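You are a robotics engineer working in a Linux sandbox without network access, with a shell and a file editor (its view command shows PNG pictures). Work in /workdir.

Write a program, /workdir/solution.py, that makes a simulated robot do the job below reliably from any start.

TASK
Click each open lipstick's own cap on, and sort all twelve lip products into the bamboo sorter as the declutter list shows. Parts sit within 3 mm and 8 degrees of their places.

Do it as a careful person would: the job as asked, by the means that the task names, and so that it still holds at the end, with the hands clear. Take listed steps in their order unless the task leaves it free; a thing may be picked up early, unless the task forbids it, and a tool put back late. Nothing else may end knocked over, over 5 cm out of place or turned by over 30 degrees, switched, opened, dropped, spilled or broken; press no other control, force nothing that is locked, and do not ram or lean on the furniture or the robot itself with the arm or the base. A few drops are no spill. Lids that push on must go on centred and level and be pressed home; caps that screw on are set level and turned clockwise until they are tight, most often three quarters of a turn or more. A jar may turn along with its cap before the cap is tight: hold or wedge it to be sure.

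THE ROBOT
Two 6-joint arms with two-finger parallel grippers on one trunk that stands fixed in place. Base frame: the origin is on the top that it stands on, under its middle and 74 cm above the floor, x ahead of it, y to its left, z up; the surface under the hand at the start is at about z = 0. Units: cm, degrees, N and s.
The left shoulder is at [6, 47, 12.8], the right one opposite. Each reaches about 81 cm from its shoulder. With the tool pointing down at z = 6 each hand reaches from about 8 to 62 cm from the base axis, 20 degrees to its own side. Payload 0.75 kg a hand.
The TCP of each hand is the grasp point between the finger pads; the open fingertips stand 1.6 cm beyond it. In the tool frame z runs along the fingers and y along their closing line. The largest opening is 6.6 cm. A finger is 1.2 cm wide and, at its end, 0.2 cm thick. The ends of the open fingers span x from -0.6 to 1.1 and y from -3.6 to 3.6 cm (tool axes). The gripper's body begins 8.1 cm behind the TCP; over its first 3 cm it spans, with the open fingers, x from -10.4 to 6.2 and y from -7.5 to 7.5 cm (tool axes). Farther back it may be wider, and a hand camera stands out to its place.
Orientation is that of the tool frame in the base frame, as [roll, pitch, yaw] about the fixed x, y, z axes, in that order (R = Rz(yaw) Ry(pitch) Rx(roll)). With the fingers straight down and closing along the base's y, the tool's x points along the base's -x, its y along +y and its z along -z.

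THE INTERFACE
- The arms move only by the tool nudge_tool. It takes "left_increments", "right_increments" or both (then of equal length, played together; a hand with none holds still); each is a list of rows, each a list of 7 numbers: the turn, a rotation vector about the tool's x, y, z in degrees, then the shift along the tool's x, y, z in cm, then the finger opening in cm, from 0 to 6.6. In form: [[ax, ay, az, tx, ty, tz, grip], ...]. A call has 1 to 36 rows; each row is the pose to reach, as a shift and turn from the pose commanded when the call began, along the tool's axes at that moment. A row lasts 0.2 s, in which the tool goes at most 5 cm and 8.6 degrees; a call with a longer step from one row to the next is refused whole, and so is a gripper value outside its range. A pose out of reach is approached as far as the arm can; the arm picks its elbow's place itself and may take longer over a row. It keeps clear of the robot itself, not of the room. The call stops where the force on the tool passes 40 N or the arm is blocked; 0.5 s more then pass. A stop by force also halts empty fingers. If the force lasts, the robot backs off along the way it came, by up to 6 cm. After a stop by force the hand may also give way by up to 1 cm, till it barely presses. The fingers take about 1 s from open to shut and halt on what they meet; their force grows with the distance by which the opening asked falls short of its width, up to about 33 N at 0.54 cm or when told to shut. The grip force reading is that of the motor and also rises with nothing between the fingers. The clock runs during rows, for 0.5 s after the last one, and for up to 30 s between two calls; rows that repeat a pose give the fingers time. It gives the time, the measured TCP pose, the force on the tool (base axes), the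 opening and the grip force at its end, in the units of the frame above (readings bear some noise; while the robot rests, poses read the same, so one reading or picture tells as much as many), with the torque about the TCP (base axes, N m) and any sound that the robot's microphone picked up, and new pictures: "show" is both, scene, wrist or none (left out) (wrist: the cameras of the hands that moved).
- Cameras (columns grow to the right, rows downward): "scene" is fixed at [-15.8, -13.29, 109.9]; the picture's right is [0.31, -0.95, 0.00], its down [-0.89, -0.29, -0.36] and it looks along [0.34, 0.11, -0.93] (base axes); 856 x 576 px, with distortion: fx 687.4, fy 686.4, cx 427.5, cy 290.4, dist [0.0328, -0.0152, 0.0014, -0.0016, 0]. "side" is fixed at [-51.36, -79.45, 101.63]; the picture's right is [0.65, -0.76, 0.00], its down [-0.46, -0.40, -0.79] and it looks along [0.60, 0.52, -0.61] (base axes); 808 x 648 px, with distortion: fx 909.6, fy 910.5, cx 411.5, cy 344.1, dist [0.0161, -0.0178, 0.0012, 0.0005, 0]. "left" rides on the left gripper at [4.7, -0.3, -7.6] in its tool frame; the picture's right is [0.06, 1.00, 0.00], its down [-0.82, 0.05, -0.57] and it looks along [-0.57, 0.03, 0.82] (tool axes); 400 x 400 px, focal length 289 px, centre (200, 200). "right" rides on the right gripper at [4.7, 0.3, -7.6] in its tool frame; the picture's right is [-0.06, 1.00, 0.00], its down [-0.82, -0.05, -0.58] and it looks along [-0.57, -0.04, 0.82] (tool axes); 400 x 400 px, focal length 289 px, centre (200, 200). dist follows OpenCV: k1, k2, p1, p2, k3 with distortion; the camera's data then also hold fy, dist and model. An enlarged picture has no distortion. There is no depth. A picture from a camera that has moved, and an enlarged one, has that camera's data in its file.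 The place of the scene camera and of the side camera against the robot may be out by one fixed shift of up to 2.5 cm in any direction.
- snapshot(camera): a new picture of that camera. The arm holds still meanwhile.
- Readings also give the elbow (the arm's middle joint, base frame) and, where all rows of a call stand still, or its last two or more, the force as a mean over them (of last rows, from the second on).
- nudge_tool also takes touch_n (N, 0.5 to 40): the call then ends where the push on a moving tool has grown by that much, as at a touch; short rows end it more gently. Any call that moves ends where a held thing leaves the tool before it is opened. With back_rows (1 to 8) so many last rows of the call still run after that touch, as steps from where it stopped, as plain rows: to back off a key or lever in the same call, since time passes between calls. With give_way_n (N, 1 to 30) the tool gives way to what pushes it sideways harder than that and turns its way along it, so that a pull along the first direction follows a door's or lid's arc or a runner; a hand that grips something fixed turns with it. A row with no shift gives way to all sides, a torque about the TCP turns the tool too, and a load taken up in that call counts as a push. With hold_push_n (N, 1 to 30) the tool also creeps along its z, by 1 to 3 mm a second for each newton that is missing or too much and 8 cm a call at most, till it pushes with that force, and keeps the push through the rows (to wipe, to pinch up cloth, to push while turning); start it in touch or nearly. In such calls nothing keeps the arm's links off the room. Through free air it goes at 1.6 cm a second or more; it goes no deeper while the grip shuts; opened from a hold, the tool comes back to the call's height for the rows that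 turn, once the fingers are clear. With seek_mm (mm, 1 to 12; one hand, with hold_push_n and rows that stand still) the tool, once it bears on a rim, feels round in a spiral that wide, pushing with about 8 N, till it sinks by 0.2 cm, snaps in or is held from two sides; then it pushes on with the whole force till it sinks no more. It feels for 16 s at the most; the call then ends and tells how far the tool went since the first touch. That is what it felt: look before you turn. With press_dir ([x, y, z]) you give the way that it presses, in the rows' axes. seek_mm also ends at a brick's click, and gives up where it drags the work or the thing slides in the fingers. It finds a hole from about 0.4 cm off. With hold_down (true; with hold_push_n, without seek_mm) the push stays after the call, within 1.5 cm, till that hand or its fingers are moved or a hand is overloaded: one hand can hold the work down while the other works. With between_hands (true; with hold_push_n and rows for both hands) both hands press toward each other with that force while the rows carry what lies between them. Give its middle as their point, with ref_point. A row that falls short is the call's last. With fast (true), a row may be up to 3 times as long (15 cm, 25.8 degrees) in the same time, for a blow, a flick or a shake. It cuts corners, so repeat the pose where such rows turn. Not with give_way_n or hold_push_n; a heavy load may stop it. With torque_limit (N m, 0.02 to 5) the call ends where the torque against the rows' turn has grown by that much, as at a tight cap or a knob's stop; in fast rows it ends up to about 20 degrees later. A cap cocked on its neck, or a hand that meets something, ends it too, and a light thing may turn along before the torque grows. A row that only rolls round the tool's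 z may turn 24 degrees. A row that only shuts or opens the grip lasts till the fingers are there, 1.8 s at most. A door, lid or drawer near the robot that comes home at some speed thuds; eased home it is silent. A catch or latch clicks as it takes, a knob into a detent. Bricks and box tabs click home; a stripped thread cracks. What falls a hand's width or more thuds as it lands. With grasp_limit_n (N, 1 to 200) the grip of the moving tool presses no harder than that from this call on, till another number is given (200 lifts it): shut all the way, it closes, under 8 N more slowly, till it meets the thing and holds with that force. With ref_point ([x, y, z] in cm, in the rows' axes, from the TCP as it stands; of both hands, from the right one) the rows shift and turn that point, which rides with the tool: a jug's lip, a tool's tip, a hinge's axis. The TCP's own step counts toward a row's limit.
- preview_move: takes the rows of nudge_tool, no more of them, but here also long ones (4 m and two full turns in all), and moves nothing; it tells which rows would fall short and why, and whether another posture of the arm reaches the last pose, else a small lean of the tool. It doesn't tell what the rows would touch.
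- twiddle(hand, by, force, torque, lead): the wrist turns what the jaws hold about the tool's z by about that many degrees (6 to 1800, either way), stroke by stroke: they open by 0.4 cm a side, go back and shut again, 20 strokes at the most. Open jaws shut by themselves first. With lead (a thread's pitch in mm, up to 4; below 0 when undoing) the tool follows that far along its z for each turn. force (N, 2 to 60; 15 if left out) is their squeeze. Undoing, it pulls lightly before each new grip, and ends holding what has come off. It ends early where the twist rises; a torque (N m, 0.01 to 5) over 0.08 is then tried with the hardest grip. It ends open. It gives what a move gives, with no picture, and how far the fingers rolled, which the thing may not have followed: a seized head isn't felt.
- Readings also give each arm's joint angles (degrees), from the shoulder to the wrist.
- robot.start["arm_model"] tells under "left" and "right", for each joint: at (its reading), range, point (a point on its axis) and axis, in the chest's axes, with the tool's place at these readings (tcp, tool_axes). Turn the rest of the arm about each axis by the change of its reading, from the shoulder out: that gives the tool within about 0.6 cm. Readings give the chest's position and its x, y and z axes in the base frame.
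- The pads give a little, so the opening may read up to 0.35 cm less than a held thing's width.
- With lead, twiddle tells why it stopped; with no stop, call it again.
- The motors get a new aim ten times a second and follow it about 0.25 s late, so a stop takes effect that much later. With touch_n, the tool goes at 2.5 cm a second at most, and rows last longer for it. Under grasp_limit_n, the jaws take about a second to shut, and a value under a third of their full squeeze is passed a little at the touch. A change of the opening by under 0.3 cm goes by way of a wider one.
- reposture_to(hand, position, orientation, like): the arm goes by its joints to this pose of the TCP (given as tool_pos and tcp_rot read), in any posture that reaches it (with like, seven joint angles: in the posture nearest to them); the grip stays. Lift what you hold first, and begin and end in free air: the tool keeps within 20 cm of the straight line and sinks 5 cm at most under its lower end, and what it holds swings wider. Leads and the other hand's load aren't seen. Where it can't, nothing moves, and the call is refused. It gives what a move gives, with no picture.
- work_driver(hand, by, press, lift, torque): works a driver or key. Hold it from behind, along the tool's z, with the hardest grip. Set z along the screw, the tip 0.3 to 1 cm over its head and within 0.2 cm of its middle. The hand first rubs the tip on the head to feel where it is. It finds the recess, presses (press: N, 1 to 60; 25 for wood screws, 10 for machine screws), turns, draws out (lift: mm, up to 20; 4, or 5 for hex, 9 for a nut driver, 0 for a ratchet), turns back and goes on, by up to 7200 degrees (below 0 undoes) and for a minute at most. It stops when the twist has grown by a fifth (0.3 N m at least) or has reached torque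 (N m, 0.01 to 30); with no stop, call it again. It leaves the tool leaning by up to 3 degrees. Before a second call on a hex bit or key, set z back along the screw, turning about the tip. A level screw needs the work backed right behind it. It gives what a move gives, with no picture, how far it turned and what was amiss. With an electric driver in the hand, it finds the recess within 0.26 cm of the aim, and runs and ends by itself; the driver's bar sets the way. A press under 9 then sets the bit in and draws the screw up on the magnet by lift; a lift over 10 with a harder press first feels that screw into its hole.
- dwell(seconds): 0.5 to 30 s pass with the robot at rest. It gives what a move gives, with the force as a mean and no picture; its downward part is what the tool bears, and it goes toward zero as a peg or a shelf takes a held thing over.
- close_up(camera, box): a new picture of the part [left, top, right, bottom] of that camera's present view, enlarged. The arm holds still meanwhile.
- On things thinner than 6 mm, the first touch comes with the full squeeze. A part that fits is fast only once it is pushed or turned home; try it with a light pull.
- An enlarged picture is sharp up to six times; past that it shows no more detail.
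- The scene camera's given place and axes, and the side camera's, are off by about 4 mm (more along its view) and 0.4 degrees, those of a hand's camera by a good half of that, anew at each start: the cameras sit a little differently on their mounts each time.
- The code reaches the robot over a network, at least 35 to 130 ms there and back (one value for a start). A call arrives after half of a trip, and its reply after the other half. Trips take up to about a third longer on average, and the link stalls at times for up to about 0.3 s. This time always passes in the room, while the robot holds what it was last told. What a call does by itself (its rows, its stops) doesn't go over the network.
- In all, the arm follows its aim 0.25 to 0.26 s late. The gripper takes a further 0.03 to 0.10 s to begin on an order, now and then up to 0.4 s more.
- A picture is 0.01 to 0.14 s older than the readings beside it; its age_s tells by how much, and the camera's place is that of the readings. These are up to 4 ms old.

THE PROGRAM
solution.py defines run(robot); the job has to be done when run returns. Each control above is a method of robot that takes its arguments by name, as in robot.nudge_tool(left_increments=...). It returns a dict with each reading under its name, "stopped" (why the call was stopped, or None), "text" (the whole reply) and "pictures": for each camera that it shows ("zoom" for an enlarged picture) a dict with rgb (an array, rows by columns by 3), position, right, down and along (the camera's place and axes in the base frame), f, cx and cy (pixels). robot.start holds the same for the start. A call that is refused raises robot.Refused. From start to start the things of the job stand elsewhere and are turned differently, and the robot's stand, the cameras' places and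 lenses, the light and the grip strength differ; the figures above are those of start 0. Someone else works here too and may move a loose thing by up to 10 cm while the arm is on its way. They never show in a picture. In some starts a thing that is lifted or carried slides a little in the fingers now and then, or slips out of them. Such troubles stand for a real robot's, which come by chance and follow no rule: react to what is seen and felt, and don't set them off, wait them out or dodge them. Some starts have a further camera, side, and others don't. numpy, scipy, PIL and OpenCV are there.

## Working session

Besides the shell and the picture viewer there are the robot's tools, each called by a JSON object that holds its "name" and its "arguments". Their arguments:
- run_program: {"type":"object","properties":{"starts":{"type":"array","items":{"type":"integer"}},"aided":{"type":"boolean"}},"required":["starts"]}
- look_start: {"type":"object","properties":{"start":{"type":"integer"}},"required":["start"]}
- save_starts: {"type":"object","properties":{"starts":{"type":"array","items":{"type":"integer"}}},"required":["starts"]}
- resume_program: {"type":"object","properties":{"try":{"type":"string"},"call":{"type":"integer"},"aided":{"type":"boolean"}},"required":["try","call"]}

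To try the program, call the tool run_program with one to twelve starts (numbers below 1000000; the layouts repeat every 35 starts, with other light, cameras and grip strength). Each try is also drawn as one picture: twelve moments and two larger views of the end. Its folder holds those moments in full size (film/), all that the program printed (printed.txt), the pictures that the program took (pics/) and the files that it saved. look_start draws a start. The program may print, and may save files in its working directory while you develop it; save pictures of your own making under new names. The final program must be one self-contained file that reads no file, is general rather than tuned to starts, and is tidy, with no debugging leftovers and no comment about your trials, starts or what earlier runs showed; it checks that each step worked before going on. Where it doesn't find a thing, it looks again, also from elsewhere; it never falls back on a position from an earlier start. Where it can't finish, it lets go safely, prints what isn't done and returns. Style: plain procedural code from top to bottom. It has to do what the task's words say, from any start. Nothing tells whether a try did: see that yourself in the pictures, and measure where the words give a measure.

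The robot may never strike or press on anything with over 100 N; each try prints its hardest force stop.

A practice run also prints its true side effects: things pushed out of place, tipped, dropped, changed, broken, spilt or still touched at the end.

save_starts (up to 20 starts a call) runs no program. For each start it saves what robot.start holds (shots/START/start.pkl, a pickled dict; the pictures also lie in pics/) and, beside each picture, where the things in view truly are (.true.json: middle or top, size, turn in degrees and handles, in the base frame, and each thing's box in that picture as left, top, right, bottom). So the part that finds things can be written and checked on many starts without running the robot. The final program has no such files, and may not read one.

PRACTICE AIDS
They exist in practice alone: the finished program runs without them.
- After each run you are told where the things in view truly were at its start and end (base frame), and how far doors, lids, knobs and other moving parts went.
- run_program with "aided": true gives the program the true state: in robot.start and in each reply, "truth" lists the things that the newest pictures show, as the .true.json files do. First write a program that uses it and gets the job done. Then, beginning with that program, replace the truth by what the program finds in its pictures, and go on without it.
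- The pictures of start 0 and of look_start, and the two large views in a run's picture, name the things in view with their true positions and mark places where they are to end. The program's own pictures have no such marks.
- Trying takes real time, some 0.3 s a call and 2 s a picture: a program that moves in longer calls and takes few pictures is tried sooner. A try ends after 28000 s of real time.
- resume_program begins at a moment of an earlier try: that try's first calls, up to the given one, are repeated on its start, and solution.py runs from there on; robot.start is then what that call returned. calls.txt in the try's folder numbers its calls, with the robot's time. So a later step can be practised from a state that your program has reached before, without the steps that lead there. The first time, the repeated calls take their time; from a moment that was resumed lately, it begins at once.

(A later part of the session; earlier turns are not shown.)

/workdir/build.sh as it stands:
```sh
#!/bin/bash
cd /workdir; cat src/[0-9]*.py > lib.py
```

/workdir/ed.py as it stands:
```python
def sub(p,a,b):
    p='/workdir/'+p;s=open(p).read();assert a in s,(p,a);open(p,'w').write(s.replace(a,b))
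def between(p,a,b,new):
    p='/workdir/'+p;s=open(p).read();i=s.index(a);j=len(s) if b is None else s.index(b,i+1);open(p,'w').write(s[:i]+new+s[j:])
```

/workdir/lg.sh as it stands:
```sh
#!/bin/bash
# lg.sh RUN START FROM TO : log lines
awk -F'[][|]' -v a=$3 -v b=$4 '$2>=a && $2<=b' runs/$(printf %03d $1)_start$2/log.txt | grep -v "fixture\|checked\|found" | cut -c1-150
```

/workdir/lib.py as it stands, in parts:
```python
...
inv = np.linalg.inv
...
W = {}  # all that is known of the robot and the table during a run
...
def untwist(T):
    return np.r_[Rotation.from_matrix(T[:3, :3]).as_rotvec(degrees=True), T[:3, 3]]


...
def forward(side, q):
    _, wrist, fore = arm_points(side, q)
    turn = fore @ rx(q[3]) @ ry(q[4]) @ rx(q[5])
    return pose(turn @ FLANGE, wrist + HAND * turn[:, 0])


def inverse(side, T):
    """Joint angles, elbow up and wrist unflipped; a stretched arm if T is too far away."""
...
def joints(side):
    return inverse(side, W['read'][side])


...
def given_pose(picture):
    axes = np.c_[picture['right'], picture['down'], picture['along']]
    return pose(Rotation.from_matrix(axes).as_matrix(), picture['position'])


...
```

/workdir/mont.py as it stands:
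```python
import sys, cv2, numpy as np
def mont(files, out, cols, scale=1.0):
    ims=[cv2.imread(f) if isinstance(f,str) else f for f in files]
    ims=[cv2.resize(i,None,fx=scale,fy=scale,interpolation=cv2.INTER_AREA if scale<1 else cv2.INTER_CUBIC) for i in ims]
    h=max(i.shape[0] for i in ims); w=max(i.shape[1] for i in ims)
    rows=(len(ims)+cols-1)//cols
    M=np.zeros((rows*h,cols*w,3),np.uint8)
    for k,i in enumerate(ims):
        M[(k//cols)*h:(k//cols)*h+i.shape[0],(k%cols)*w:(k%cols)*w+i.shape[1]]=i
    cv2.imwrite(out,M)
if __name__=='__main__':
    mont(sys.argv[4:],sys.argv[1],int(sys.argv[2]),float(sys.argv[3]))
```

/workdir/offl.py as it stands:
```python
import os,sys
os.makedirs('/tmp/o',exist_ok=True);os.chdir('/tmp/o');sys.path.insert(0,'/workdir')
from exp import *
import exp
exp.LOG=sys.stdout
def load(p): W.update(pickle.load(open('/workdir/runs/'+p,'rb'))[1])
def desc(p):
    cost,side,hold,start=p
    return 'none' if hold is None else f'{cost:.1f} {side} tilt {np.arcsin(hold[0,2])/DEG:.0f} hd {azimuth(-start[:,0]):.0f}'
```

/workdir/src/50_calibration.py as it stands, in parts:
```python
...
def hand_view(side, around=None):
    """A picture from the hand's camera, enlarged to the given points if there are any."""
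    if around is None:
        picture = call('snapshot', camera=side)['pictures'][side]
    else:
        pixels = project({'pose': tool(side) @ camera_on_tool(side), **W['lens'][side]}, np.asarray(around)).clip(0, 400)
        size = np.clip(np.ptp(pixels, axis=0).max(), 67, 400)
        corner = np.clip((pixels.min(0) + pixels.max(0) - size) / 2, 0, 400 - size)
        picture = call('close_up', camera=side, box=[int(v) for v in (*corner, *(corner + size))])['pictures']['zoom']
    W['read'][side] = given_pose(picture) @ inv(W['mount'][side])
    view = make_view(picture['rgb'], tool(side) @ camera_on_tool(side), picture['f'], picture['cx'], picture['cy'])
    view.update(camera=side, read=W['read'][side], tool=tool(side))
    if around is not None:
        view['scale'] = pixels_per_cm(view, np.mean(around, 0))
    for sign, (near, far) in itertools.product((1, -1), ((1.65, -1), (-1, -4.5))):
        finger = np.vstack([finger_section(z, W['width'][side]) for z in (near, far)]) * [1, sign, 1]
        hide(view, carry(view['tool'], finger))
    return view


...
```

```bash
cd /workdir && cat dm.py; ./lg.sh 43 149 327 410; export OMP_NUM_THREADS=1 OPENBLAS_NUM_THREADS=1; python3 dm.py 43 149 359 376 512 613 863 866 324 481
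```

```text
import sys,glob,cv2
from mont import mont
# dm.py RUN START n n-m ...   (or several groups separated by /)
fs=[]
for g in ' '.join(sys.argv[1:]).split(' / '):
    a=g.split();r=f'runs/{int(a[0]):03d}_start{a[1]}';al=sorted(glob.glob(r+'/d/[0-9]*.jpg'))
    for x in a[2:]:
        lo,hi=(x.split('-')*2)[:2];fs+=[f for f in al if int(lo)<=int(f[-8:-4])<=int(hi)]
print(len(fs));mont(fs[:20],'v/a.png',5,1)
[327|992] locate aqua 0.83 0.72 [30.55 15.9   2.38] moved [ 0.02 -0.03  0.  ]
[327|992] == plan ruby 1.05 right tilt 0.00 heading 11.76 [ 37.61 -32.23   2.9 ] -> [30.56  3.17  2.35]
[330|1007] locate ruby 0.77 0.68 [ 38.13 -32.43   0.4 ] moved [ 0.08 -0.29  0.  ]
[332|1011] locate ruby 0.74 0.62 [ 38.18 -32.42   0.4 ] moved [ 0.05  0.01 -0.  ]
[335|1018] grip [ 0.09 -0.05  0.02] [ 0.07  0.48 -0.45]
[336|1020] width 1.64
[338|1025] held ruby 0.72 0.76 change [ 0.13 -0.55 -0.87 -0.02 -0.1   0.25]
[340|1040] held ruby 0.71 0.77 change [ 0.36  1.7  -0.27 -0.13  0.   -0.07]
[340|1040] askew [ 2.22 -0.26 -0.83]
[342|1045] held ruby 0.70 0.79 change [-0.59 -0.02  0.35 -0.    0.02 -0.  ]
[342|1045] askew [ 0.71 -1.2   0.78]
[344|1049] held ruby 0.69 0.77 change [-0.4  -0.75 -0.01  0.01  0.   -0.05]
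[344|1049] askew [-0.06 -0.57 -0.34]
[345|1051] hollow [ 0.08  0.06 -0.11 -0.02  0.09  0.08] 0.92 236
[351|1068] held ruby 0.68 0.76 change [ 0.03  0.71 -0.17 -0.01  0.    0.04]
[351|1068] lined up [-0.19  0.02  0.22] 1.24
[352|1069] hollow [ 0.12  0.02 -0.11 -0.05  0.12  0.07] 0.87 262
[355|1077] held ruby 0.68 0.74 change [-0.09  0.    0.02 -0.   -0.    0.01]
[355|1077] lined up [-0.1  -0.05  0.11] 1.22
[356|1078] push [ 0.05 -0.07 -0.74] 0.03
[357|1080] push [ 0.07 -0.05 -0.5 ] 0.21
[358|1081] push [ 0.05 -0.09 -0.49] 0.63
[359|1082] held ruby 0.68 0.77 change [-0.07 -0.05  0.06 -0.   -0.    0.01]
[359|1082] down [-0.06 -0.18 -0.45] 0.87
[361|1086] held ruby 0.71 0.76 change [-0.63 -0.11 -0.24  0.   -0.01  0.01]
[363|1093] held ruby 0.72 0.79 change [ 0.55  0.31 -0.28  0.   -0.02 -0.03]
[363|1093] askew [ 0.98  0.3  -0.15]
[364|1094] hollow [ 0.07  0.1   0.01 -0.02  0.08  0.07] 0.99 222
[368|1103] held ruby 0.71 0.79 change [ 0.39 -0.14  0.29 -0.    0.03  0.01]
[368|1103] lined up [-0.17 -0.09 -0.18] 1.21
[369|1104] hollow [ 0.09  0.02  0.02 -0.04  0.09  0.08] 0.87 275
[372|1110] held ruby 0.70 0.78 change [-0.3   0.02 -0.01 -0.   -0.    0.  ]
[372|1110] lined up [-0.11 -0.02  0.17] 1.27
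[373|1112] push [ 0.04 -0.02 -0.68] 0.02
[374|1114] push [ 0.02 -0.1  -0.47] 0.24
[375|1115] push [ 0.01 -0.12 -0.46] 0.66
[376|1116] held ruby 0.71 0.78 change [ 0.27 -0.02 -0.06 -0.    0.01 -0.01]
[376|1116] down [-0.13 -0.18 -0.45] 1.09
[378|1120] held ruby 0.71 0.74 change [-0.1   0.08 -0.37  0.   -0.03  0.  ]
[380|1129] held ruby 0.69 0.77 change [ 0.55  0.02  0.    0.    0.   -0.  ]
[380|1129] askew [ 0.69 -0.01 -0.13]
[381|1130] hollow [ 0.07  0.09  0.02 -0.03  0.09  0.08] 0.94 218
[384|1138] held ruby 0.68 0.82 change [-0.49 -0.08  0.39 -0.    0.02  0.01]
[384|1138] lined up [-0.12 -0.11 -0.03] 1.02
[385|1139] hollow [ 0.11  0.02  0.08 -0.05  0.1   0.06] 0.92 277
[388|1147] held ruby 0.68 0.69 change [-0.31 -0.08 -0.17  0.   -0.01  0.01]
[388|1147] lined up [-0.08 -0.09  0.03] 1.11
[389|1149] push [ 0.07 -0.08 -0.76] 0.00
[390|1151] push [ 0.03 -0.13 -0.5 ] 0.17
[391|1154] push [ 0.01 -0.17 -0.49] 0.58
[392|1155] held ruby 0.72 0.73 change [ 0.6  -0.18  0.12  0.    0.01 -0.02]
[392|1155] down [-0.12 -0.24 -0.52] 0.30
[394|1161] held ruby 0.68 0.80 change [ 0.15  0.44 -0.43  0.   -0.03 -0.  ]
[396|1171] held ruby 0.69 0.73 change [ 0.6  -0.29  0.03 -0.    0.    0.  ]
[396|1171] askew [0.43 0.12 0.02]
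[397|1173] hollow [ 0.08  0.08  0.05 -0.04  0.08  0.15] 0.93 221
[402|1191] held ruby 0.70 0.74 change [ 0.42  0.08 -0.12 -0.    0.    0.02]
[402|1191] lined up [-0.12  0.01  0.1 ] 1.09
[403|1192] hollow [ 0.11  0.02  0.01 -0.05  0.09  0.16] 0.84 280
[404|1195] push [-0.02  0.01 -0.85] 0.15
[405|1197] push [-0.05  0.02 -0.68] 0.40
[406|1198] push [-0.04 -0.12 -0.5 ] 0.65
[407|1199] held ruby 0.69 0.73 change [ 0.46 -0.51  0.18  0.09  0.03  0.18]
[407|1199] down [-0.16 -0.13 -0.32] 1.17
[409|1204] held ruby 0.65 0.82 change [ 0.02 -4.18 -0.03  0.08 -0.03 -0.08]
8
```

View /workdir/v/a.png

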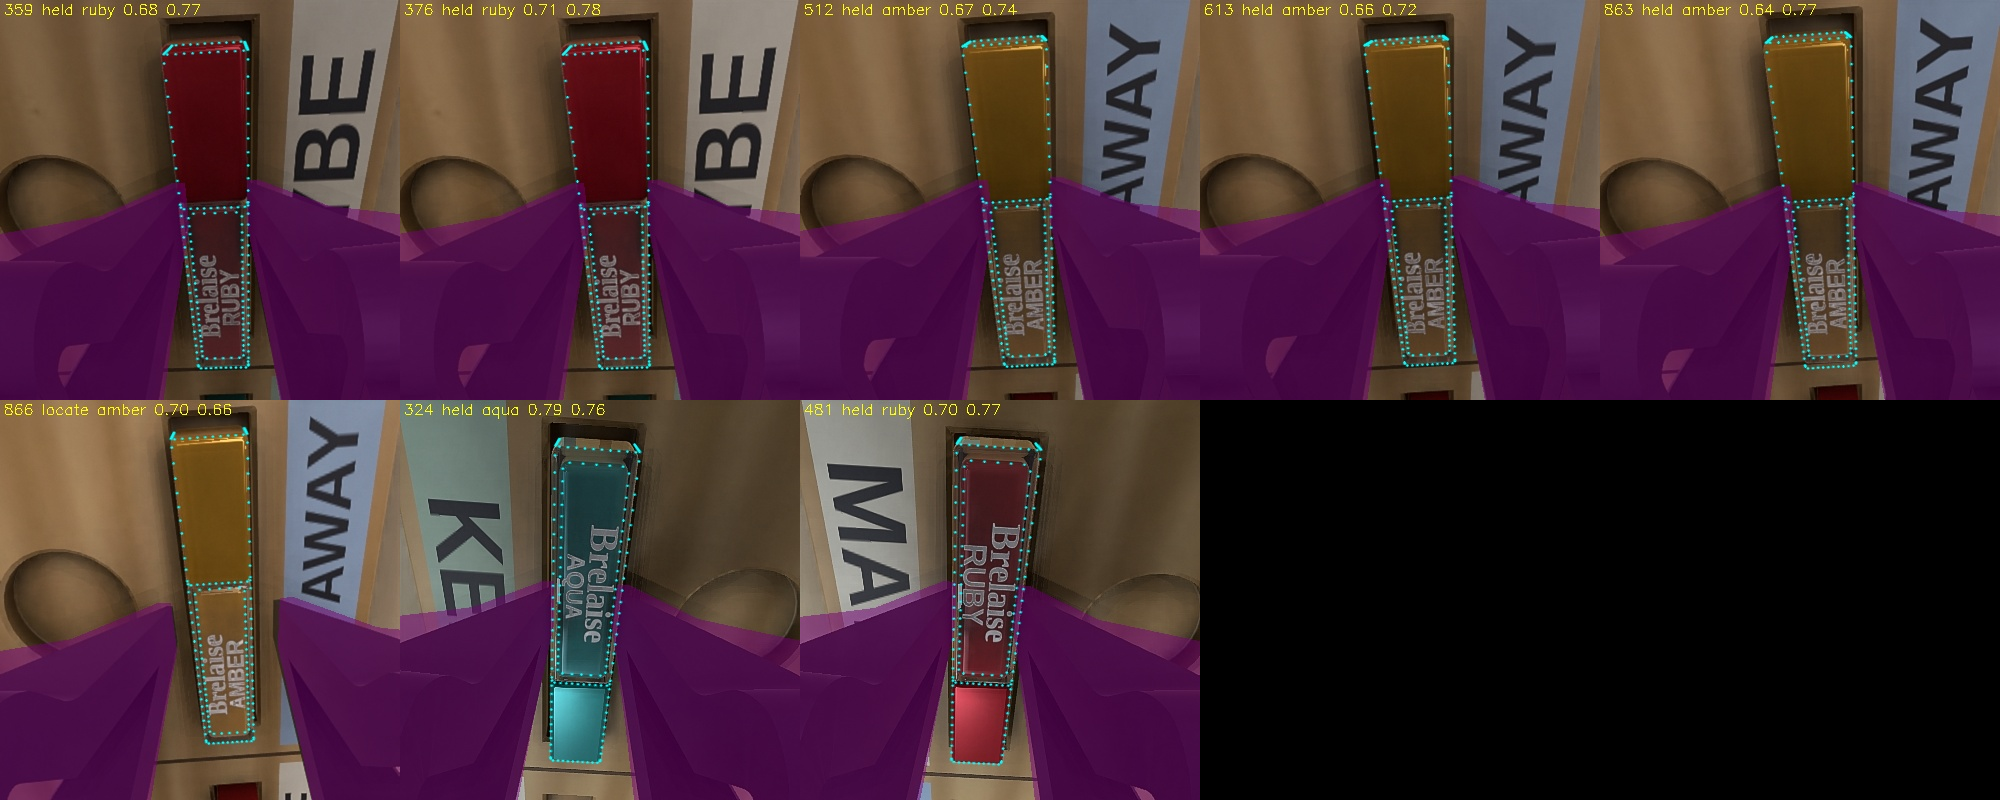

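```bash
cd /workdir && sed -n 352,364p runs/043_start149/calls.txt | cut -c1-150; ls runs/043_start149/*.pkl | head -30; cat > solution.py <<'E'
import sys; sys.path.insert(0,'/workdir')
from exp import *
def run(robot):
    r=robot.snapshot(camera='right')
    for t in r['truth']: print(t)
    print(r['right_tool_pos'],r['right_tcp_rot'],r['right_contact_force'])
    r=robot.snapshot(camera='scene')
    for t in r['truth']: print(t)
E
cat stub_full.py
```

```text
352 569.9 s close_up
353 571.8 s nudge_tool
354 573.5 s nudge_tool
355 573.6 s close_up
356 574.6 s nudge_tool
357 575.4 s nudge_tool
358 576.2 s nudge_tool
359 576.2 s close_up
360 577.9 s nudge_tool
361 577.9 s close_up
362 581.9 s nudge_tool
363 581.9 s close_up
364 582.2 s close_up
runs/043_start149/s1009.pkl
runs/043_start149/s1036.pkl
runs/043_start149/s1065.pkl
runs/043_start149/s1093.pkl
runs/043_start149/s1120.pkl
runs/043_start149/s1151.pkl
runs/043_start149/s1165.pkl
runs/043_start149/s118.pkl
runs/043_start149/s156.pkl
runs/043_start149/s185.pkl
runs/043_start149/s214.pkl
runs/043_start149/s245.pkl
runs/043_start149/s279.pkl
runs/043_start149/s301.pkl
runs/043_start149/s327.pkl
runs/043_start149/s445.pkl
runs/043_start149/s456.pkl
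runs/043_start149/s484.pkl
runs/043_start149/s595.pkl
runs/043_start149/s686.pkl
runs/043_start149/s69.pkl
runs/043_start149/s697.pkl
runs/043_start149/s802.pkl
runs/043_start149/s866.pkl
runs/043_start149/s897.pkl
runs/043_start149/s925.pkl
runs/043_start149/s952.pkl
runs/043_start149/s979.pkl
runs/043_start149/s99.pkl
import sys; sys.path.insert(0,'/workdir')
from exp import *
def run(robot):
    limit(6500,12)
    try: lib.run(robot)
    except Enough: print('enough')
```

{"name": "resume_program", "arguments": {"try": "043_start149", "call": 359, "aided": true}}

```text
start 149: the program crashed; ended at 580 s after 1 calls; force stops 0; side effects: square ruby is still touched; picture: runs/044_start149/film.png
truly, at the start (base frame, cm): slim wine lipstick middle [40.6, 33.4, 4.8], turned -90.0 degrees; slim sand lipstick middle [40.6, 42.6, 4.8], turned -90.0 degrees; slim tangerine lipstick middle [35.4, 38.0, 4.8], turned -90.0 degrees; toffee lipstick middle [55.6, 39.8, 3.4], turned -179.0 degrees; magenta lipstick middle [19.6, 27.6, 3.4], turned -28.0 degrees; grape lipstick middle [22.3, 7.9, 3.4], turned 90.0 degrees; lemon balm pot middle [18.3, -41.3, 1.2], turned -164.0 degrees; blueberry balm pot middle [36.5, -48.7, 1.2], turned 177.0 degrees; lime balm pot middle [48.2, -32.4, 1.2], turned -17.0 degrees; square aqua gloss middle [16.3, -28.3, 0.9], turned -128.0 degrees; square ruby gloss middle [38.1, -32.1, 1.3], turned -168.0 degrees; square amber gloss middle [21.8, -9.2, 0.9], turned -89.0 degrees; slim wine lipstick cap middle [34.1, 52.4, 2.1], turned 54.0 degrees; slim sand lipstick cap middle [23.2, 40.6, 2.1], turned -71.0 degrees; slim tangerine lipstick cap middle [49.4, 31.2, 2.1], turned 105.0 degrees; toffee lipstick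 cap middle [46.2, 27.7, 1.9], turned -156.0 degrees
truly, at the end (base frame, cm): slim wine lipstick middle [40.6, 33.4, 4.8], turned -90.0 degrees; slim sand lipstick middle [40.6, 42.6, 4.8], turned -90.0 degrees; slim tangerine lipstick middle [35.4, 38.0, 4.8], turned -90.0 degrees; toffee lipstick middle [52.8, 42.9, 1.0], turned -139.0 degrees; magenta lipstick middle [19.6, 27.5, 3.4], turned -28.0 degrees; grape lipstick middle [22.4, 7.7, 3.4], turned 90.0 degrees; lemon balm pot middle [18.3, -41.3, 1.2], turned -164.0 degrees; blueberry balm pot middle [36.5, -48.7, 1.2], turned 177.0 degrees; lime balm pot middle [48.2, -32.4, 1.2], turned -17.0 degrees; square aqua gloss middle [19.2, -19.5, 0.9], turned -128.0 degrees; square ruby gloss middle [30.8, 3.6, 3.8], turned -89.0 degrees; square amber gloss middle [21.8, -9.2, 0.9], turned -89.0 degrees; slim wine lipstick cap middle [40.6, 33.4, 7.4], turned 78.0 degrees; slim sand lipstick cap middle [40.6, 42.6, 7.4], turned -59.0 degrees; slim tangerine lipstick cap middle [35.4, 38.0, 7.4], turned 117.0 degrees; toffee lipstick cap middle [46.2, 27.7, 1.9], turned -156.0 degrees
 0, 'foot_top_z': [0.7, 9.0]}
{'name': 'slim sand lipstick', 'centre': [40.6, 42.6, 4.8], 'size': [1.4, 1.4, 8.3], 'yaw': -90.0, 'tilt': 0, 'foot_top_z': [0.7, 9.0]}
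{'name': 'slim tangerine lipstick', 'centre': [35.4, 38.0, 4.8], 'size': [1.4, 1.4, 8.3], 'yaw': -90.0, 'tilt': 0, 'foot_top_z': [0.7, 9.0]}
{'name': 'toffee lipstick', 'centre': [52.8, 42.9, 1.0], 'size': [2.0, 2.0, 6.8], 'yaw': -139.0, 'tilt': 90, 'foot_top_z': [-0.4, 2.4]}
{'name': 'magenta lipstick', 'centre': [19.6, 27.5, 3.4], 'size': [2.0, 2.0, 6.8], 'yaw': -28.0, 'tilt': 0, 'foot_top_z': [0.0, 6.8]}
{'name': 'grape lipstick', 'centre': [22.4, 7.7, 3.4], 'size': [2.0, 2.0, 6.8], 'yaw': 90.0, 'tilt': 0, 'foot_top_z': [0.0, 6.8]}
{'name': 'lemon balm pot', 'centre': [18.3, -41.3, 1.2], 'size': [3.6, 3.6, 2.4], 'yaw': -164.0, 'tilt': 0, 'foot_top_z': [0.0, 2.4]}
{'name': 'blueberry balm pot', 'centre': [36.5, -48.7, 1.2], 'size': [3.6, 3.6, 2.4], 'yaw': 177.0, 'tilt': 0, 'foot_top_z': [0.0, 2.4]}
{'name': 'lime balm pot', 'centre': [48.2, -32.4, 1.2], 'size': [3.6, 3.6, 2.4], 'yaw': -17.0, 'tilt': 0, 'foot_top_z': [0.0, 2.4]}
{'name': 'square aqua gloss', 'centre': [19.2, -19.5, 0.9], 'size': [9.2, 1.7, 1.7], 'yaw': -128.0, 'tilt': 0, 'foot_top_z': [0.0, 1.7]}
{'name': 'square ruby gloss', 'centre': [30.8, 3.6, 3.8], 'size': [9.2, 1.7, 1.7], 'yaw': -89.0, 'tilt': 3, 'foot_top_z': [2.7, 4.8]}
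{'name': 'square amber gloss', 'centre': [21.8, -9.2, 0.9], 'size': [9.2, 1.7, 1.7], 'yaw': -89.0, 'tilt': 0, 'foot_top_z': [0.0, 1.7]}
{'name': 'slim wine lipstick cap', 'centre': [40.6, 33.4, 7.4], 'size': [1.4, 1.4, 4.2], 'yaw': 78.0, 'tilt': 0, 'foot_top_z': [5.3, 9.5]}
{'name': 'slim sand lipstick cap', 'centre': [40.6, 42.6, 7.4], 'size': [1.4, 1.4, 4.2], 'yaw': -59.0, 'tilt': 0, 'foot_top_z': [5.3, 9.5]}
{'name': 'slim tangerine lipstick cap', 'centre': [35.4, 38.0, 7.4], 'size': [1.4, 1.4, 4.2], 'yaw': 117.0, 'tilt': 0, 'foot_top_z': [5.3, 9.5]}
{'name': 'toffee lipstick cap', 'centre': [46.2, 27.7, 1.9], 'size': [2.0, 2.0, 3.8], 'yaw': -156.0, 'tilt': 0, 'foot_top_z': [0.0, 3.8]}
Traceback (most recent call last):
  File "solution.py", line 6, in run
    print(r['right_tool_pos'],r['right_tcp_rot'],r['right_contact_force'])
          ~^^^^^^^^^^^^^^^^^^
KeyError: 'right_tool_pos'
```

```bash
cd /workdir && ls runs/043_start149 | grep -v "pkl" | head -20; ls runs/044_start149; head -c 1500 runs/044_start149/printed.txt; grep -i "sorter" runs/044_start149/printed.txt | head
```

```text
calls.txt
d
film
film.png
joints.txt
log.txt
pics
printed.txt
solution.py
calls.txt
d
film
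film.png
joints.txt
log.txt
pics
printed.txt
solution.py
{'name': 'slim wine lipstick', 'centre': [40.6, 33.4, 4.8], 'size': [1.4, 1.4, 8.3], 'yaw': -90.0, 'tilt': 0, 'foot_top_z': [0.7, 9.0]}
{'name': 'slim sand lipstick', 'centre': [40.6, 42.6, 4.8], 'size': [1.4, 1.4, 8.3], 'yaw': -90.0, 'tilt': 0, 'foot_top_z': [0.7, 9.0]}
{'name': 'slim tangerine lipstick', 'centre': [35.4, 38.0, 4.8], 'size': [1.4, 1.4, 8.3], 'yaw': -90.0, 'tilt': 0, 'foot_top_z': [0.7, 9.0]}
{'name': 'toffee lipstick', 'centre': [52.8, 42.9, 1.0], 'size': [2.0, 2.0, 6.8], 'yaw': -139.0, 'tilt': 90, 'foot_top_z': [-0.4, 2.4]}
{'name': 'magenta lipstick', 'centre': [19.6, 27.5, 3.4], 'size': [2.0, 2.0, 6.8], 'yaw': -28.0, 'tilt': 0, 'foot_top_z': [0.0, 6.8]}
{'name': 'grape lipstick', 'centre': [22.4, 7.7, 3.4], 'size': [2.0, 2.0, 6.8], 'yaw': 90.0, 'tilt': 0, 'foot_top_z': [0.0, 6.8]}
{'name': 'lemon balm pot', 'centre': [18.3, -41.3, 1.2], 'size': [3.6, 3.6, 2.4], 'yaw': -164.0, 'tilt': 0, 'foot_top_z': [0.0, 2.4]}
{'name': 'blueberry balm pot', 'centre': [36.5, -48.7, 1.2], 'size': [3.6, 3.6, 2.4], 'yaw': 177.0, 'tilt': 0, 'foot_top_z': [0.0, 2.4]}
{'name': 'lime balm pot', 'centre': [48.2, -32.4, 1.2], 'size': [3.6, 3.6, 2.4], 'yaw': -17.0, 'tilt': 0, 'foot_top_z': [0.0, 2.4]}
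{'name': 'square aqua gloss', 'centre': [19.2, -19.5, 0.9], 'size': [9.2, 1.7, 1.7], 'yaw': -128.0, 'tilt': 0, 'foot_top_z': [0.0, 1.7]}
{'name': 'square ruby gloss', 'centre': [30.8, 3.6, 3.8], 'size': [9.2, 1.7, 1.7], 'yaw': -89.0, 'tilt': 3, 'foot_top_z': [2.7, 4.8]}
{'name': 'squ
```

```bash
cd /workdir && export OMP_NUM_THREADS=1 OPENBLAS_NUM_THREADS=1; cat start0/pics/000_right.json | head -c 900; echo; ls runs/043_start149/pics | head -5; cat > t_rd.py <<'E'
from offl import *
import glob,sys
for run in sorted(glob.glob('/workdir/runs/04[03]_start*')):
    J={}
    for l in open(run+'/joints.txt'):
        w=l.split();J[int(w[0])]=(w[1],w[2],np.array(w[10:16],float)*DEG)
    D={'left':[],'right':[]}
    for f in sorted(glob.glob(run+'/d/[0-9]*.pkl')):
        n=int(f[-8:-4])
        if n-1 not in J: continue
        v=pickle.load(open(f,'rb'))
        if v.get('camera')!=J[n-1][0]: continue
        A=forward(v['camera'],J[n-1][2]);B=forward(v['camera'],inverse(v['camera'],v['read']))
        D[v['camera']].append(untwist(inv(A)@B))
    for s in D:
        d=np.array(D[s]);print(os.path.basename(run),s,len(d),'median',np.median(d,0),'mad',1.48*np.median(np.abs(d-np.median(d,0)),0))
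E
python3 t_rd.py
```

```text
{"position": [34.91, -46.83, 27.96], "right": [0.0569, 0.9984, -0.0022], "down": [0.8244, -0.0457, 0.5641], "along": [0.5631, -0.0341, -0.8257], "f": 288.9, "cx": 200.0, "cy": 200.0, "age_s": 0.037}
000_left.json
000_left.png
000_right.json
000_right.png
000_scene.json
040_start148 left 103 median [0.03 0.04 0.03 0.   0.05 0.01] mad [0.04 0.03 0.04 0.02 0.02 0.02]
040_start148 right 53 median [ 0.04  0.05 -0.01  0.08  0.04  0.  ] mad [0.04 0.05 0.03 0.06 0.06 0.03]
040_start151 left 109 median [ 0.01  0.    0.04 -0.    0.01  0.03] mad [0.05 0.03 0.04 0.02 0.02 0.02]
040_start151 right 59 median [ 0.06 -0.08  0.04  0.03 -0.18 -0.01] mad [0.04 0.05 0.04 0.03 0.06 0.02]
040_start166 left 98 median [-0.03 -0.02 -0.01  0.   -0.01  0.02] mad [0.04 0.04 0.04 0.02 0.02 0.01]
040_start166 right 42 median [ 0.03  0.01  0.05 -0.07  0.05 -0.01] mad [0.03 0.04 0.04 0.08 0.04 0.02]
040_start173 left 86 median [-0.01  0.03  0.    0.02 -0.02 -0.01] mad [0.04 0.04 0.04 0.02 0.02 0.02]
040_start173 right 69 median [ 0.05  0.05  0.01 -0.05 -0.01  0.  ] mad [0.03 0.04 0.04 0.05 0.02 0.03]
043_start147 left 75 median [-0.06  0.03 -0.03  0.01  0.01  0.03] mad [0.04 0.04 0.04 0.02 0.02 0.02]
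043_start147 right 55 median [ 0.08  0.05  0.02  0.04  0.04 -0.02] mad [0.04 0.05 0.04 0.02 0.05 0.03]
043_start149 left 98 median [-0.07 -0.03 -0.03  0.02 -0.03  0.01] mad [0.05 0.03 0.03 0.02 0.02 0.02]
043_start149 right 162 median [-0.04  0.    0.05 -0.06 -0.13  0.03] mad [0.05 0.04 0.04 0.02 0.02 0.02]
043_start150 left 88 median [ 0.06 -0.01  0.   -0.01 -0.    0.02] mad [0.04 0.05 0.03 0.02 0.02 0.02]
043_start150 right 86 median [-0.08 -0.05 -0.01 -0.16  0.03 -0.01] mad [0.04 0.04 0.03 0.04 0.03 0.02]
043_start152 left 74 median [-0.01 -0.01  0.04 -0.01  0.    0.01] mad [0.04 0.05 0.04 0.01 0.02 0.02]
043_start152 right 62 median [ 0.03 -0.   -0.   -0.01  0.08 -0.01] mad [0.04 0.05 0.04 0.04 0.04 0.02]
```

```bash
cd /workdir && export OMP_NUM_THREADS=1 OPENBLAS_NUM_THREADS=1; cat > t_rd.py <<'E'
from offl import *
import glob,sys
for run in sorted(glob.glob('/workdir/runs/04[03]_start*')):
    J={}
    for l in open(run+'/joints.txt'):
        w=l.split();J[int(w[0])]=(w[1],w[2],np.array(w[10:16],float)*DEG)
    D={'left':[],'right':[]}
    for f in sorted(glob.glob(run+'/d/[0-9]*.pkl')):
        n=int(f[-8:-4])
        if n-1 not in J: continue
        v=pickle.load(open(f,'rb'))
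        if v.get('camera')!=J[n-1][0]: continue
        A=forward(v['camera'],J[n-1][2]);B=v['read']
        D[v['camera']].append((A,B))
    for s in D:
        # B.p - A.p = R a + b
        M=np.vstack([np.c_[A[:3,:3],np.eye(3)] for A,B in D[s]]);y=np.concatenate([B[:3,3]-A[:3,3] for A,B in D[s]])
        x=np.linalg.solve(M.T@M+np.eye(6)*.3,M.T@y);r=y-M@x
        print(os.path.basename(run),s,len(D[s]),'tool',x[:3],'base',x[3:],'res',r.reshape(-1,3).std(0),'raw',np.sqrt((y.reshape(-1,3)**2).mean(0)))
E
python3 t_rd.py
```

```text
040_start148 left 103 tool [ 0.02  0.04 -0.  ] base [ 0.02 -0.01 -0.01] res [0.01 0.02 0.02] raw [0.04 0.03 0.02]
040_start148 right 53 tool [ 0.03  0.08 -0.01] base [ 0.   -0.09 -0.03] res [0.02 0.02 0.02] raw [0.07 0.09 0.03]
040_start151 left 109 tool [-0.03 -0.01  0.01] base [ 0.    0.04 -0.02] res [0.02 0.02 0.02] raw [0.02 0.02 0.04]
040_start151 right 59 tool [ 0.12 -0.11 -0.06] base [ 0.1   0.08 -0.05] res [0.01 0.02 0.02] raw [0.16 0.06 0.04]
040_start166 left 98 tool [-0.01  0.01  0.01] base [-0.02 -0.01 -0.01] res [0.02 0.01 0.02] raw [0.02 0.02 0.03]
040_start166 right 42 tool [-0.08 -0.05 -0.04] base [-0.11  0.04 -0.04] res [0.02 0.01 0.01] raw [0.08 0.09 0.03]
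040_start173 left 86 tool [ 0.01 -0.   -0.02] base [-0.01 -0.01 -0.  ] res [0.02 0.01 0.02] raw [0.03 0.01 0.02]
040_start173 right 69 tool [-0.04 -0.07 -0.03] base [-0.06  0.05 -0.03] res [0.01 0.02 0.02] raw [0.05 0.07 0.02]
043_start147 left 75 tool [0.03 0.02 0.02] base [ 0.01 -0.02 -0.01] res [0.02 0.02 0.02] raw [0.02 0.02 0.03]
043_start147 right 55 tool [-0.03  0.08 -0.03] base [-0.02 -0.08 -0.02] res [0.02 0.02 0.03] raw [0.08 0.05 0.03]
043_start149 left 98 tool [ 0.   -0.04  0.  ] base [-0.01  0.03 -0.01] res [0.02 0.02 0.02] raw [0.04 0.02 0.02]
043_start149 right 162 tool [ 0.04 -0.1  -0.02] base [ 0.05  0.11 -0.04] res [0.02 0.01 0.02] raw [0.13 0.06 0.03]
043_start150 left 88 tool [-0.03  0.02  0.  ] base [-0.03 -0.   -0.01] res [0.02 0.02 0.02] raw [0.03 0.02 0.02]
043_start150 right 86 tool [-0.11 -0.07 -0.04] base [-0.09  0.07 -0.03] res [0.01 0.02 0.02] raw [0.03 0.15 0.03]
043_start152 left 74 tool [0.   0.01 0.  ] base [ 0.   -0.01 -0.  ] res [0.02 0.01 0.02] raw [0.02 0.02 0.02]
043_start152 right 62 tool [-0.05  0.03 -0.04] base [-0.07 -0.03 -0.03] res [0.01 0.02 0.02] raw [0.09 0.04 0.02]
```

```bash
cd /workdir && export OMP_NUM_THREADS=1 OPENBLAS_NUM_THREADS=1; python3 - <<'E'
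s=open('t_rd.py').read()
s=s.replace("print(os.path.basename(run),s,len(D[s]),'tool'","ro=np.array([untwist(inv(A)@B)[:3] for A,B in D[s]]);print(os.path.basename(run),s,np.abs(r.reshape(-1,3)).max(0),np.abs(ro-ro.mean(0)).max(0),ro.mean(0)) or 0 and print('tool'")
open('t_rd2.py','w').write(s)
E
python3 t_rd2.py
```

```text
040_start148 left [0.04 0.05 0.06] [0.09 0.13 0.08] [0.03 0.04 0.04]
040_start148 right [0.05 0.04 0.05] [0.1  0.09 0.06] [ 0.04  0.06 -0.01]
040_start151 left [0.05 0.05 0.07] [0.13 0.13 0.12] [0.02 0.   0.04]
040_start151 right [0.03 0.05 0.04] [0.08 0.14 0.06] [ 0.05 -0.07  0.04]
040_start166 left [0.04 0.04 0.05] [0.12 0.08 0.06] [-0.02 -0.02 -0.01]
040_start166 right [0.04 0.04 0.04] [0.08 0.09 0.06] [0.03 0.01 0.04]
040_start173 left [0.04 0.03 0.08] [0.09 0.1  0.06] [-0.01  0.03  0.  ]
040_start173 right [0.04 0.04 0.04] [0.1  0.08 0.07] [0.05 0.05 0.02]
043_start147 left [0.04 0.03 0.04] [0.09 0.1  0.08] [-0.06  0.04 -0.03]
043_start147 right [0.05 0.05 0.12] [0.08 0.22 0.07] [0.08 0.06 0.02]
043_start149 left [0.04 0.05 0.05] [0.08 0.14 0.08] [-0.07 -0.02 -0.03]
043_start149 right [0.04 0.05 0.05] [0.12 0.09 0.06] [-0.04 -0.    0.05]
043_start150 left [0.04 0.04 0.04] [0.1  0.18 0.07] [ 0.06 -0.02  0.01]
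043_start150 right [0.03 0.04 0.06] [0.11 0.16 0.07] [-0.08 -0.04 -0.01]
043_start152 left [0.04 0.03 0.09] [0.11 0.1  0.11] [-0.01 -0.    0.04]
043_start152 right [0.04 0.04 0.05] [0.1  0.11 0.07] [ 0.03  0.   -0.01]
```

```bash
cd /workdir && export OMP_NUM_THREADS=1 OPENBLAS_NUM_THREADS=1; python3 - <<'E'
from ed import *
sub('src/50_calibration.py',"    W['read'][side] = given_pose(picture) @ inv(W['mount'][side])\n","")
E
./build.sh; python3 dm.py 43 150 395 405 407 411 419 425 430 454 461 472 / 43 152 310 314 317 322 329
```

```text
15
```

View /workdir/v/a.png

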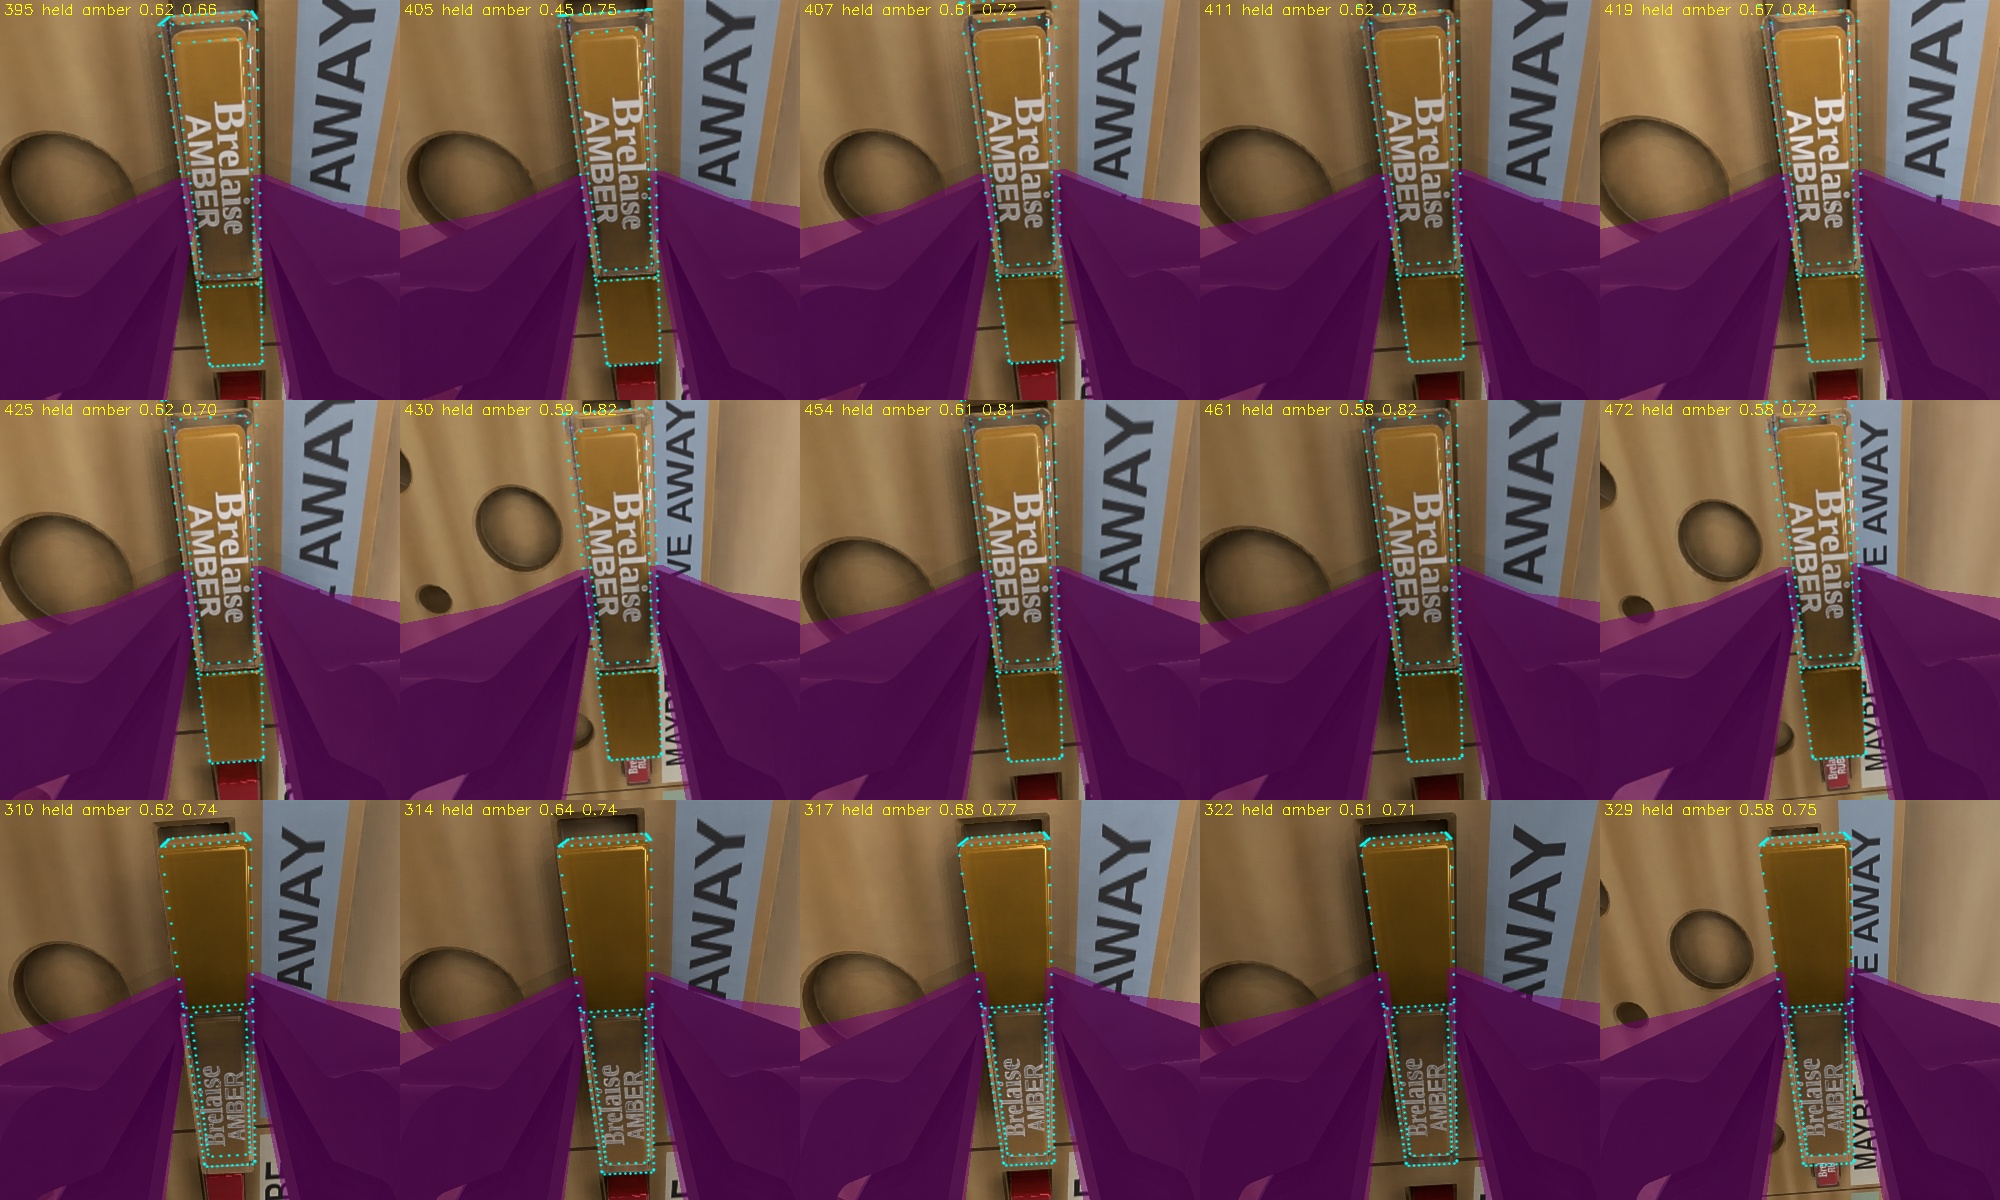

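```bash
cd /workdir && export OMP_NUM_THREADS=1 OPENBLAS_NUM_THREADS=1; cat > t_z.py <<'E'
import glob,os,re,numpy as np
for run in sorted(glob.glob('/workdir/runs/0*_start*')):
    r=int(os.path.basename(run)[:3])
    if r<36 or not os.path.exists(run+'/log.txt'): continue
    seq=[];name=None
    for l in open(run+'/log.txt'):
        w=l.split()
        if len(w)>2 and w[1]=='==':
            if seq: print(os.path.basename(run),name,*seq[:16])
            seq=[];name=w[3]+' '+w[5][0]+(' held' if 'tilt' not in l else '')
        if len(w)>2 and w[1]=='held' and w[2] in('aqua','ruby','amber'):
            x=np.array(l.split('change [')[1].split(']')[0].split(),float);seq.append(f'{x[5]*100:.0f}'+(f'/x{x[3]*100:.0f}' if abs(x[3])>.09 else '')+(f'/a{x[1]:.0f}' if abs(x[1])>2.5 else ''))
        if len(w)>2 and w[1]=='down' and seq: seq.append('D')
E
python3 t_z.py
```

```text
036_start46 aqua l -17 -2 -2 -8 D
036_start46 ruby r -7/x-15 1/a4 -0 -2 0 1 D
036_start46 amber r -12 -8 -4 1 -3 D
036_start59 ruby r -11 -7 -9 0 -2 D 2 5
036_start59 ruby r held 9 -2 -15 9 -10 D 0 10
036_start59 ruby r held 0 -2 -3 -3 D
036_start59 ruby l -2/x-11 11 -8 -10 D
036_start59 amber r 5 -9 -2 -2 4 D
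036_start59 aqua r -13 -4 -1 2 8/x-16 D
036_start69 aqua r 4 -8 -3 0 -5 D 1 1/a-3 -7 5 -6 D 5 6
036_start69 aqua r held 0 3 -9 D
036_start69 aqua l -13/x-12 -0 -2 -5 D
036_start69 ruby r 4 -9 6 -0 9/x11 D
036_start69 amber r 6 -7 -4 1 -22 D
036_start80 ruby r 2 11 -5 6 1 D
036_start80 amber r -13/x10 -12 -6 -2 D
036_start80 aqua r -4/x-16 -30/a3 -2 2 -14 D 10 1 -1 -11 11 -9 -3 1/a-3 D -0
036_start80 aqua r held -1 -12 0 6 D -5 11
036_start80 aqua r held 3 -13 7 D
040_start148 ruby r -22/x-12 2/x15 -0 -0 -7 D
040_start148 amber r -2 9 -0 -3 1 -5 D
040_start148 aqua r 8/x11/a-10 -35 -157/x-162/a3 -9 4/a-3 -4/a-5 -2/a-4 -5 -5 -6/a4 -3
040_start148 aqua r held -10/a7 -10 -2 -1 40/x-57/a-14 -14/a3
040_start148 aqua r held -4 -46/x28/a24 -15 -6 2 -11
040_start151 aqua l -14/x-13 -11 -3 0 D
040_start151 ruby r 14 -10/x-12 6 -1 1/x13 3 -4/x-12 -2 -1 9/x13 3/x14 5 D
040_start151 amber r -1 -12/x-12 -2/x11 0/x-13 -0 -2/x13 1 -5/a-3 D
040_start166 ruby l 5 -8 -11 -1 -7 D
040_start166 amber r -7/x-13 -17 0 4/x-11 -3 3/x12 D
040_start166 aqua r 2/x13/a-8 9/a-7 11/x-10/a-10
040_start173 aqua r -4 2 -6 -1/a-3 D 6/x-14 2 -2 -12/x13 D
040_start173 aqua l 18 10 -2 -7 D
040_start173 aqua l 16 14 2 -20 -16 2 D
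040_start173 ruby r -27 2 1 -2 D
040_start173 amber r 2 -1 -10/x10 -0 -5 D
043_start147 aqua r -2/x-13 2 -2 -4 -3 D
043_start147 ruby r -5/x-14 -6/x-11 -4 -10 D
043_start147 amber r 2/x-15 2 -10 1 -4 D
043_start149 aqua r 24/x-10
043_start149 aqua l 5/x-13 -2 -4 19 D
043_start149 ruby r 25 -7/x-13 -0 -5 4 1 1 D 1 -3 1 0 -1 D 0 -0
043_start149 ruby l 6/x-16 -1 5 10/x14 D
043_start149 amber r 11 -0 1 3 -3 D -8/x-12 -0 6/x12 0 -0 2 D -4 5 1
043_start149 amber r held 2 1 -2 -0 D -10/x-11 13/x10 -1 -2 D -9/x-11 12/x10 -2 -12/x-11 D -6
043_start149 amber r 42/x-16 -1 1 -5 D 4 2 -4 -13 D -7 11 -6 3 -9 D
043_start149 amber r held 1/x13 2 -26 D 3 1 -2 1 -1 D 1 1 6/x11/a-3 13 -22 D
043_start150 ruby r 9 1 1 -1 -0 -6 D
043_start150 amber r -29 -5 -1 -0 -10 D 13/a-3 -9/x18 -13/x12 -2 1 -6/a-3 D 2/x-10 23/x-20
043_start150 amber r held -0 -4 -8/x19 -13/x10 -1 -9 D 9/a-3 19/x-14
043_start150 amber r 23/x-10 1 -2 0 -6 D
043_start152 aqua l -2 -17/x-12/a3 -0 1 -18/x17 D
043_start152 ruby r 2 0 -0 -2 D
043_start152 amber r 1 -2 -31 -4 -0 D 5 -4
043_start152 amber r 38 6/a3 1 -12 -12 D
```

```bash
cd /workdir && export OMP_NUM_THREADS=1 OPENBLAS_NUM_THREADS=1; cat offl.py; cat t_held.py | head -40
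```

```text
import os,sys
os.makedirs('/tmp/o',exist_ok=True);os.chdir('/tmp/o');sys.path.insert(0,'/workdir')
from exp import *
import exp
exp.LOG=sys.stdout
def load(p): W.update(pickle.load(open('/workdir/runs/'+p,'rb'))[1])
def desc(p):
    cost,side,hold,start=p
    return 'none' if hold is None else f'{cost:.1f} {side} tilt {np.arcsin(hold[0,2])/DEG:.0f} hd {azimuth(-start[:,0]):.0f}'
import sys;sys.path.insert(0,'/workdir')
from lib import *
import lib,pickle,glob,time,re
np.set_printoptions(linewidth=220,suppress=True,precision=2)
for r in sys.argv[1:]:
  run=glob.glob(f'runs/{r}_*')[0];W.update(pickle.load(open(sorted(glob.glob(run+'/s*.pkl'))[0],'rb'))[1]);fresh=True
  for line in open(run+'/log.txt'):
    if ' width ' in line: fresh=True
    m=re.match(r'\[(\d+)\|\d+\] held',line)
    if not m: continue
    v=pickle.load(open(f'{run}/d/{int(m[1]):04d}.pkl','rb'));v['log']=np.log(v['rgb'].astype(np.float32)+6);t=v['thing']
    if fresh: ih=ih0=t['in_hand'];print()
    fresh=False;t['in_hand']=ih;t0=time.time();prepare_search(v);T,sh=fit_held(v,t,False);ih=inv(v['tool'])@T
    print(f"{m[1]} {t['shape']} {sh:.2f} {untwist(ih@inv(ih0))[1]:.1f}",(ih-ih0)[:3,3],end=' | ')
```

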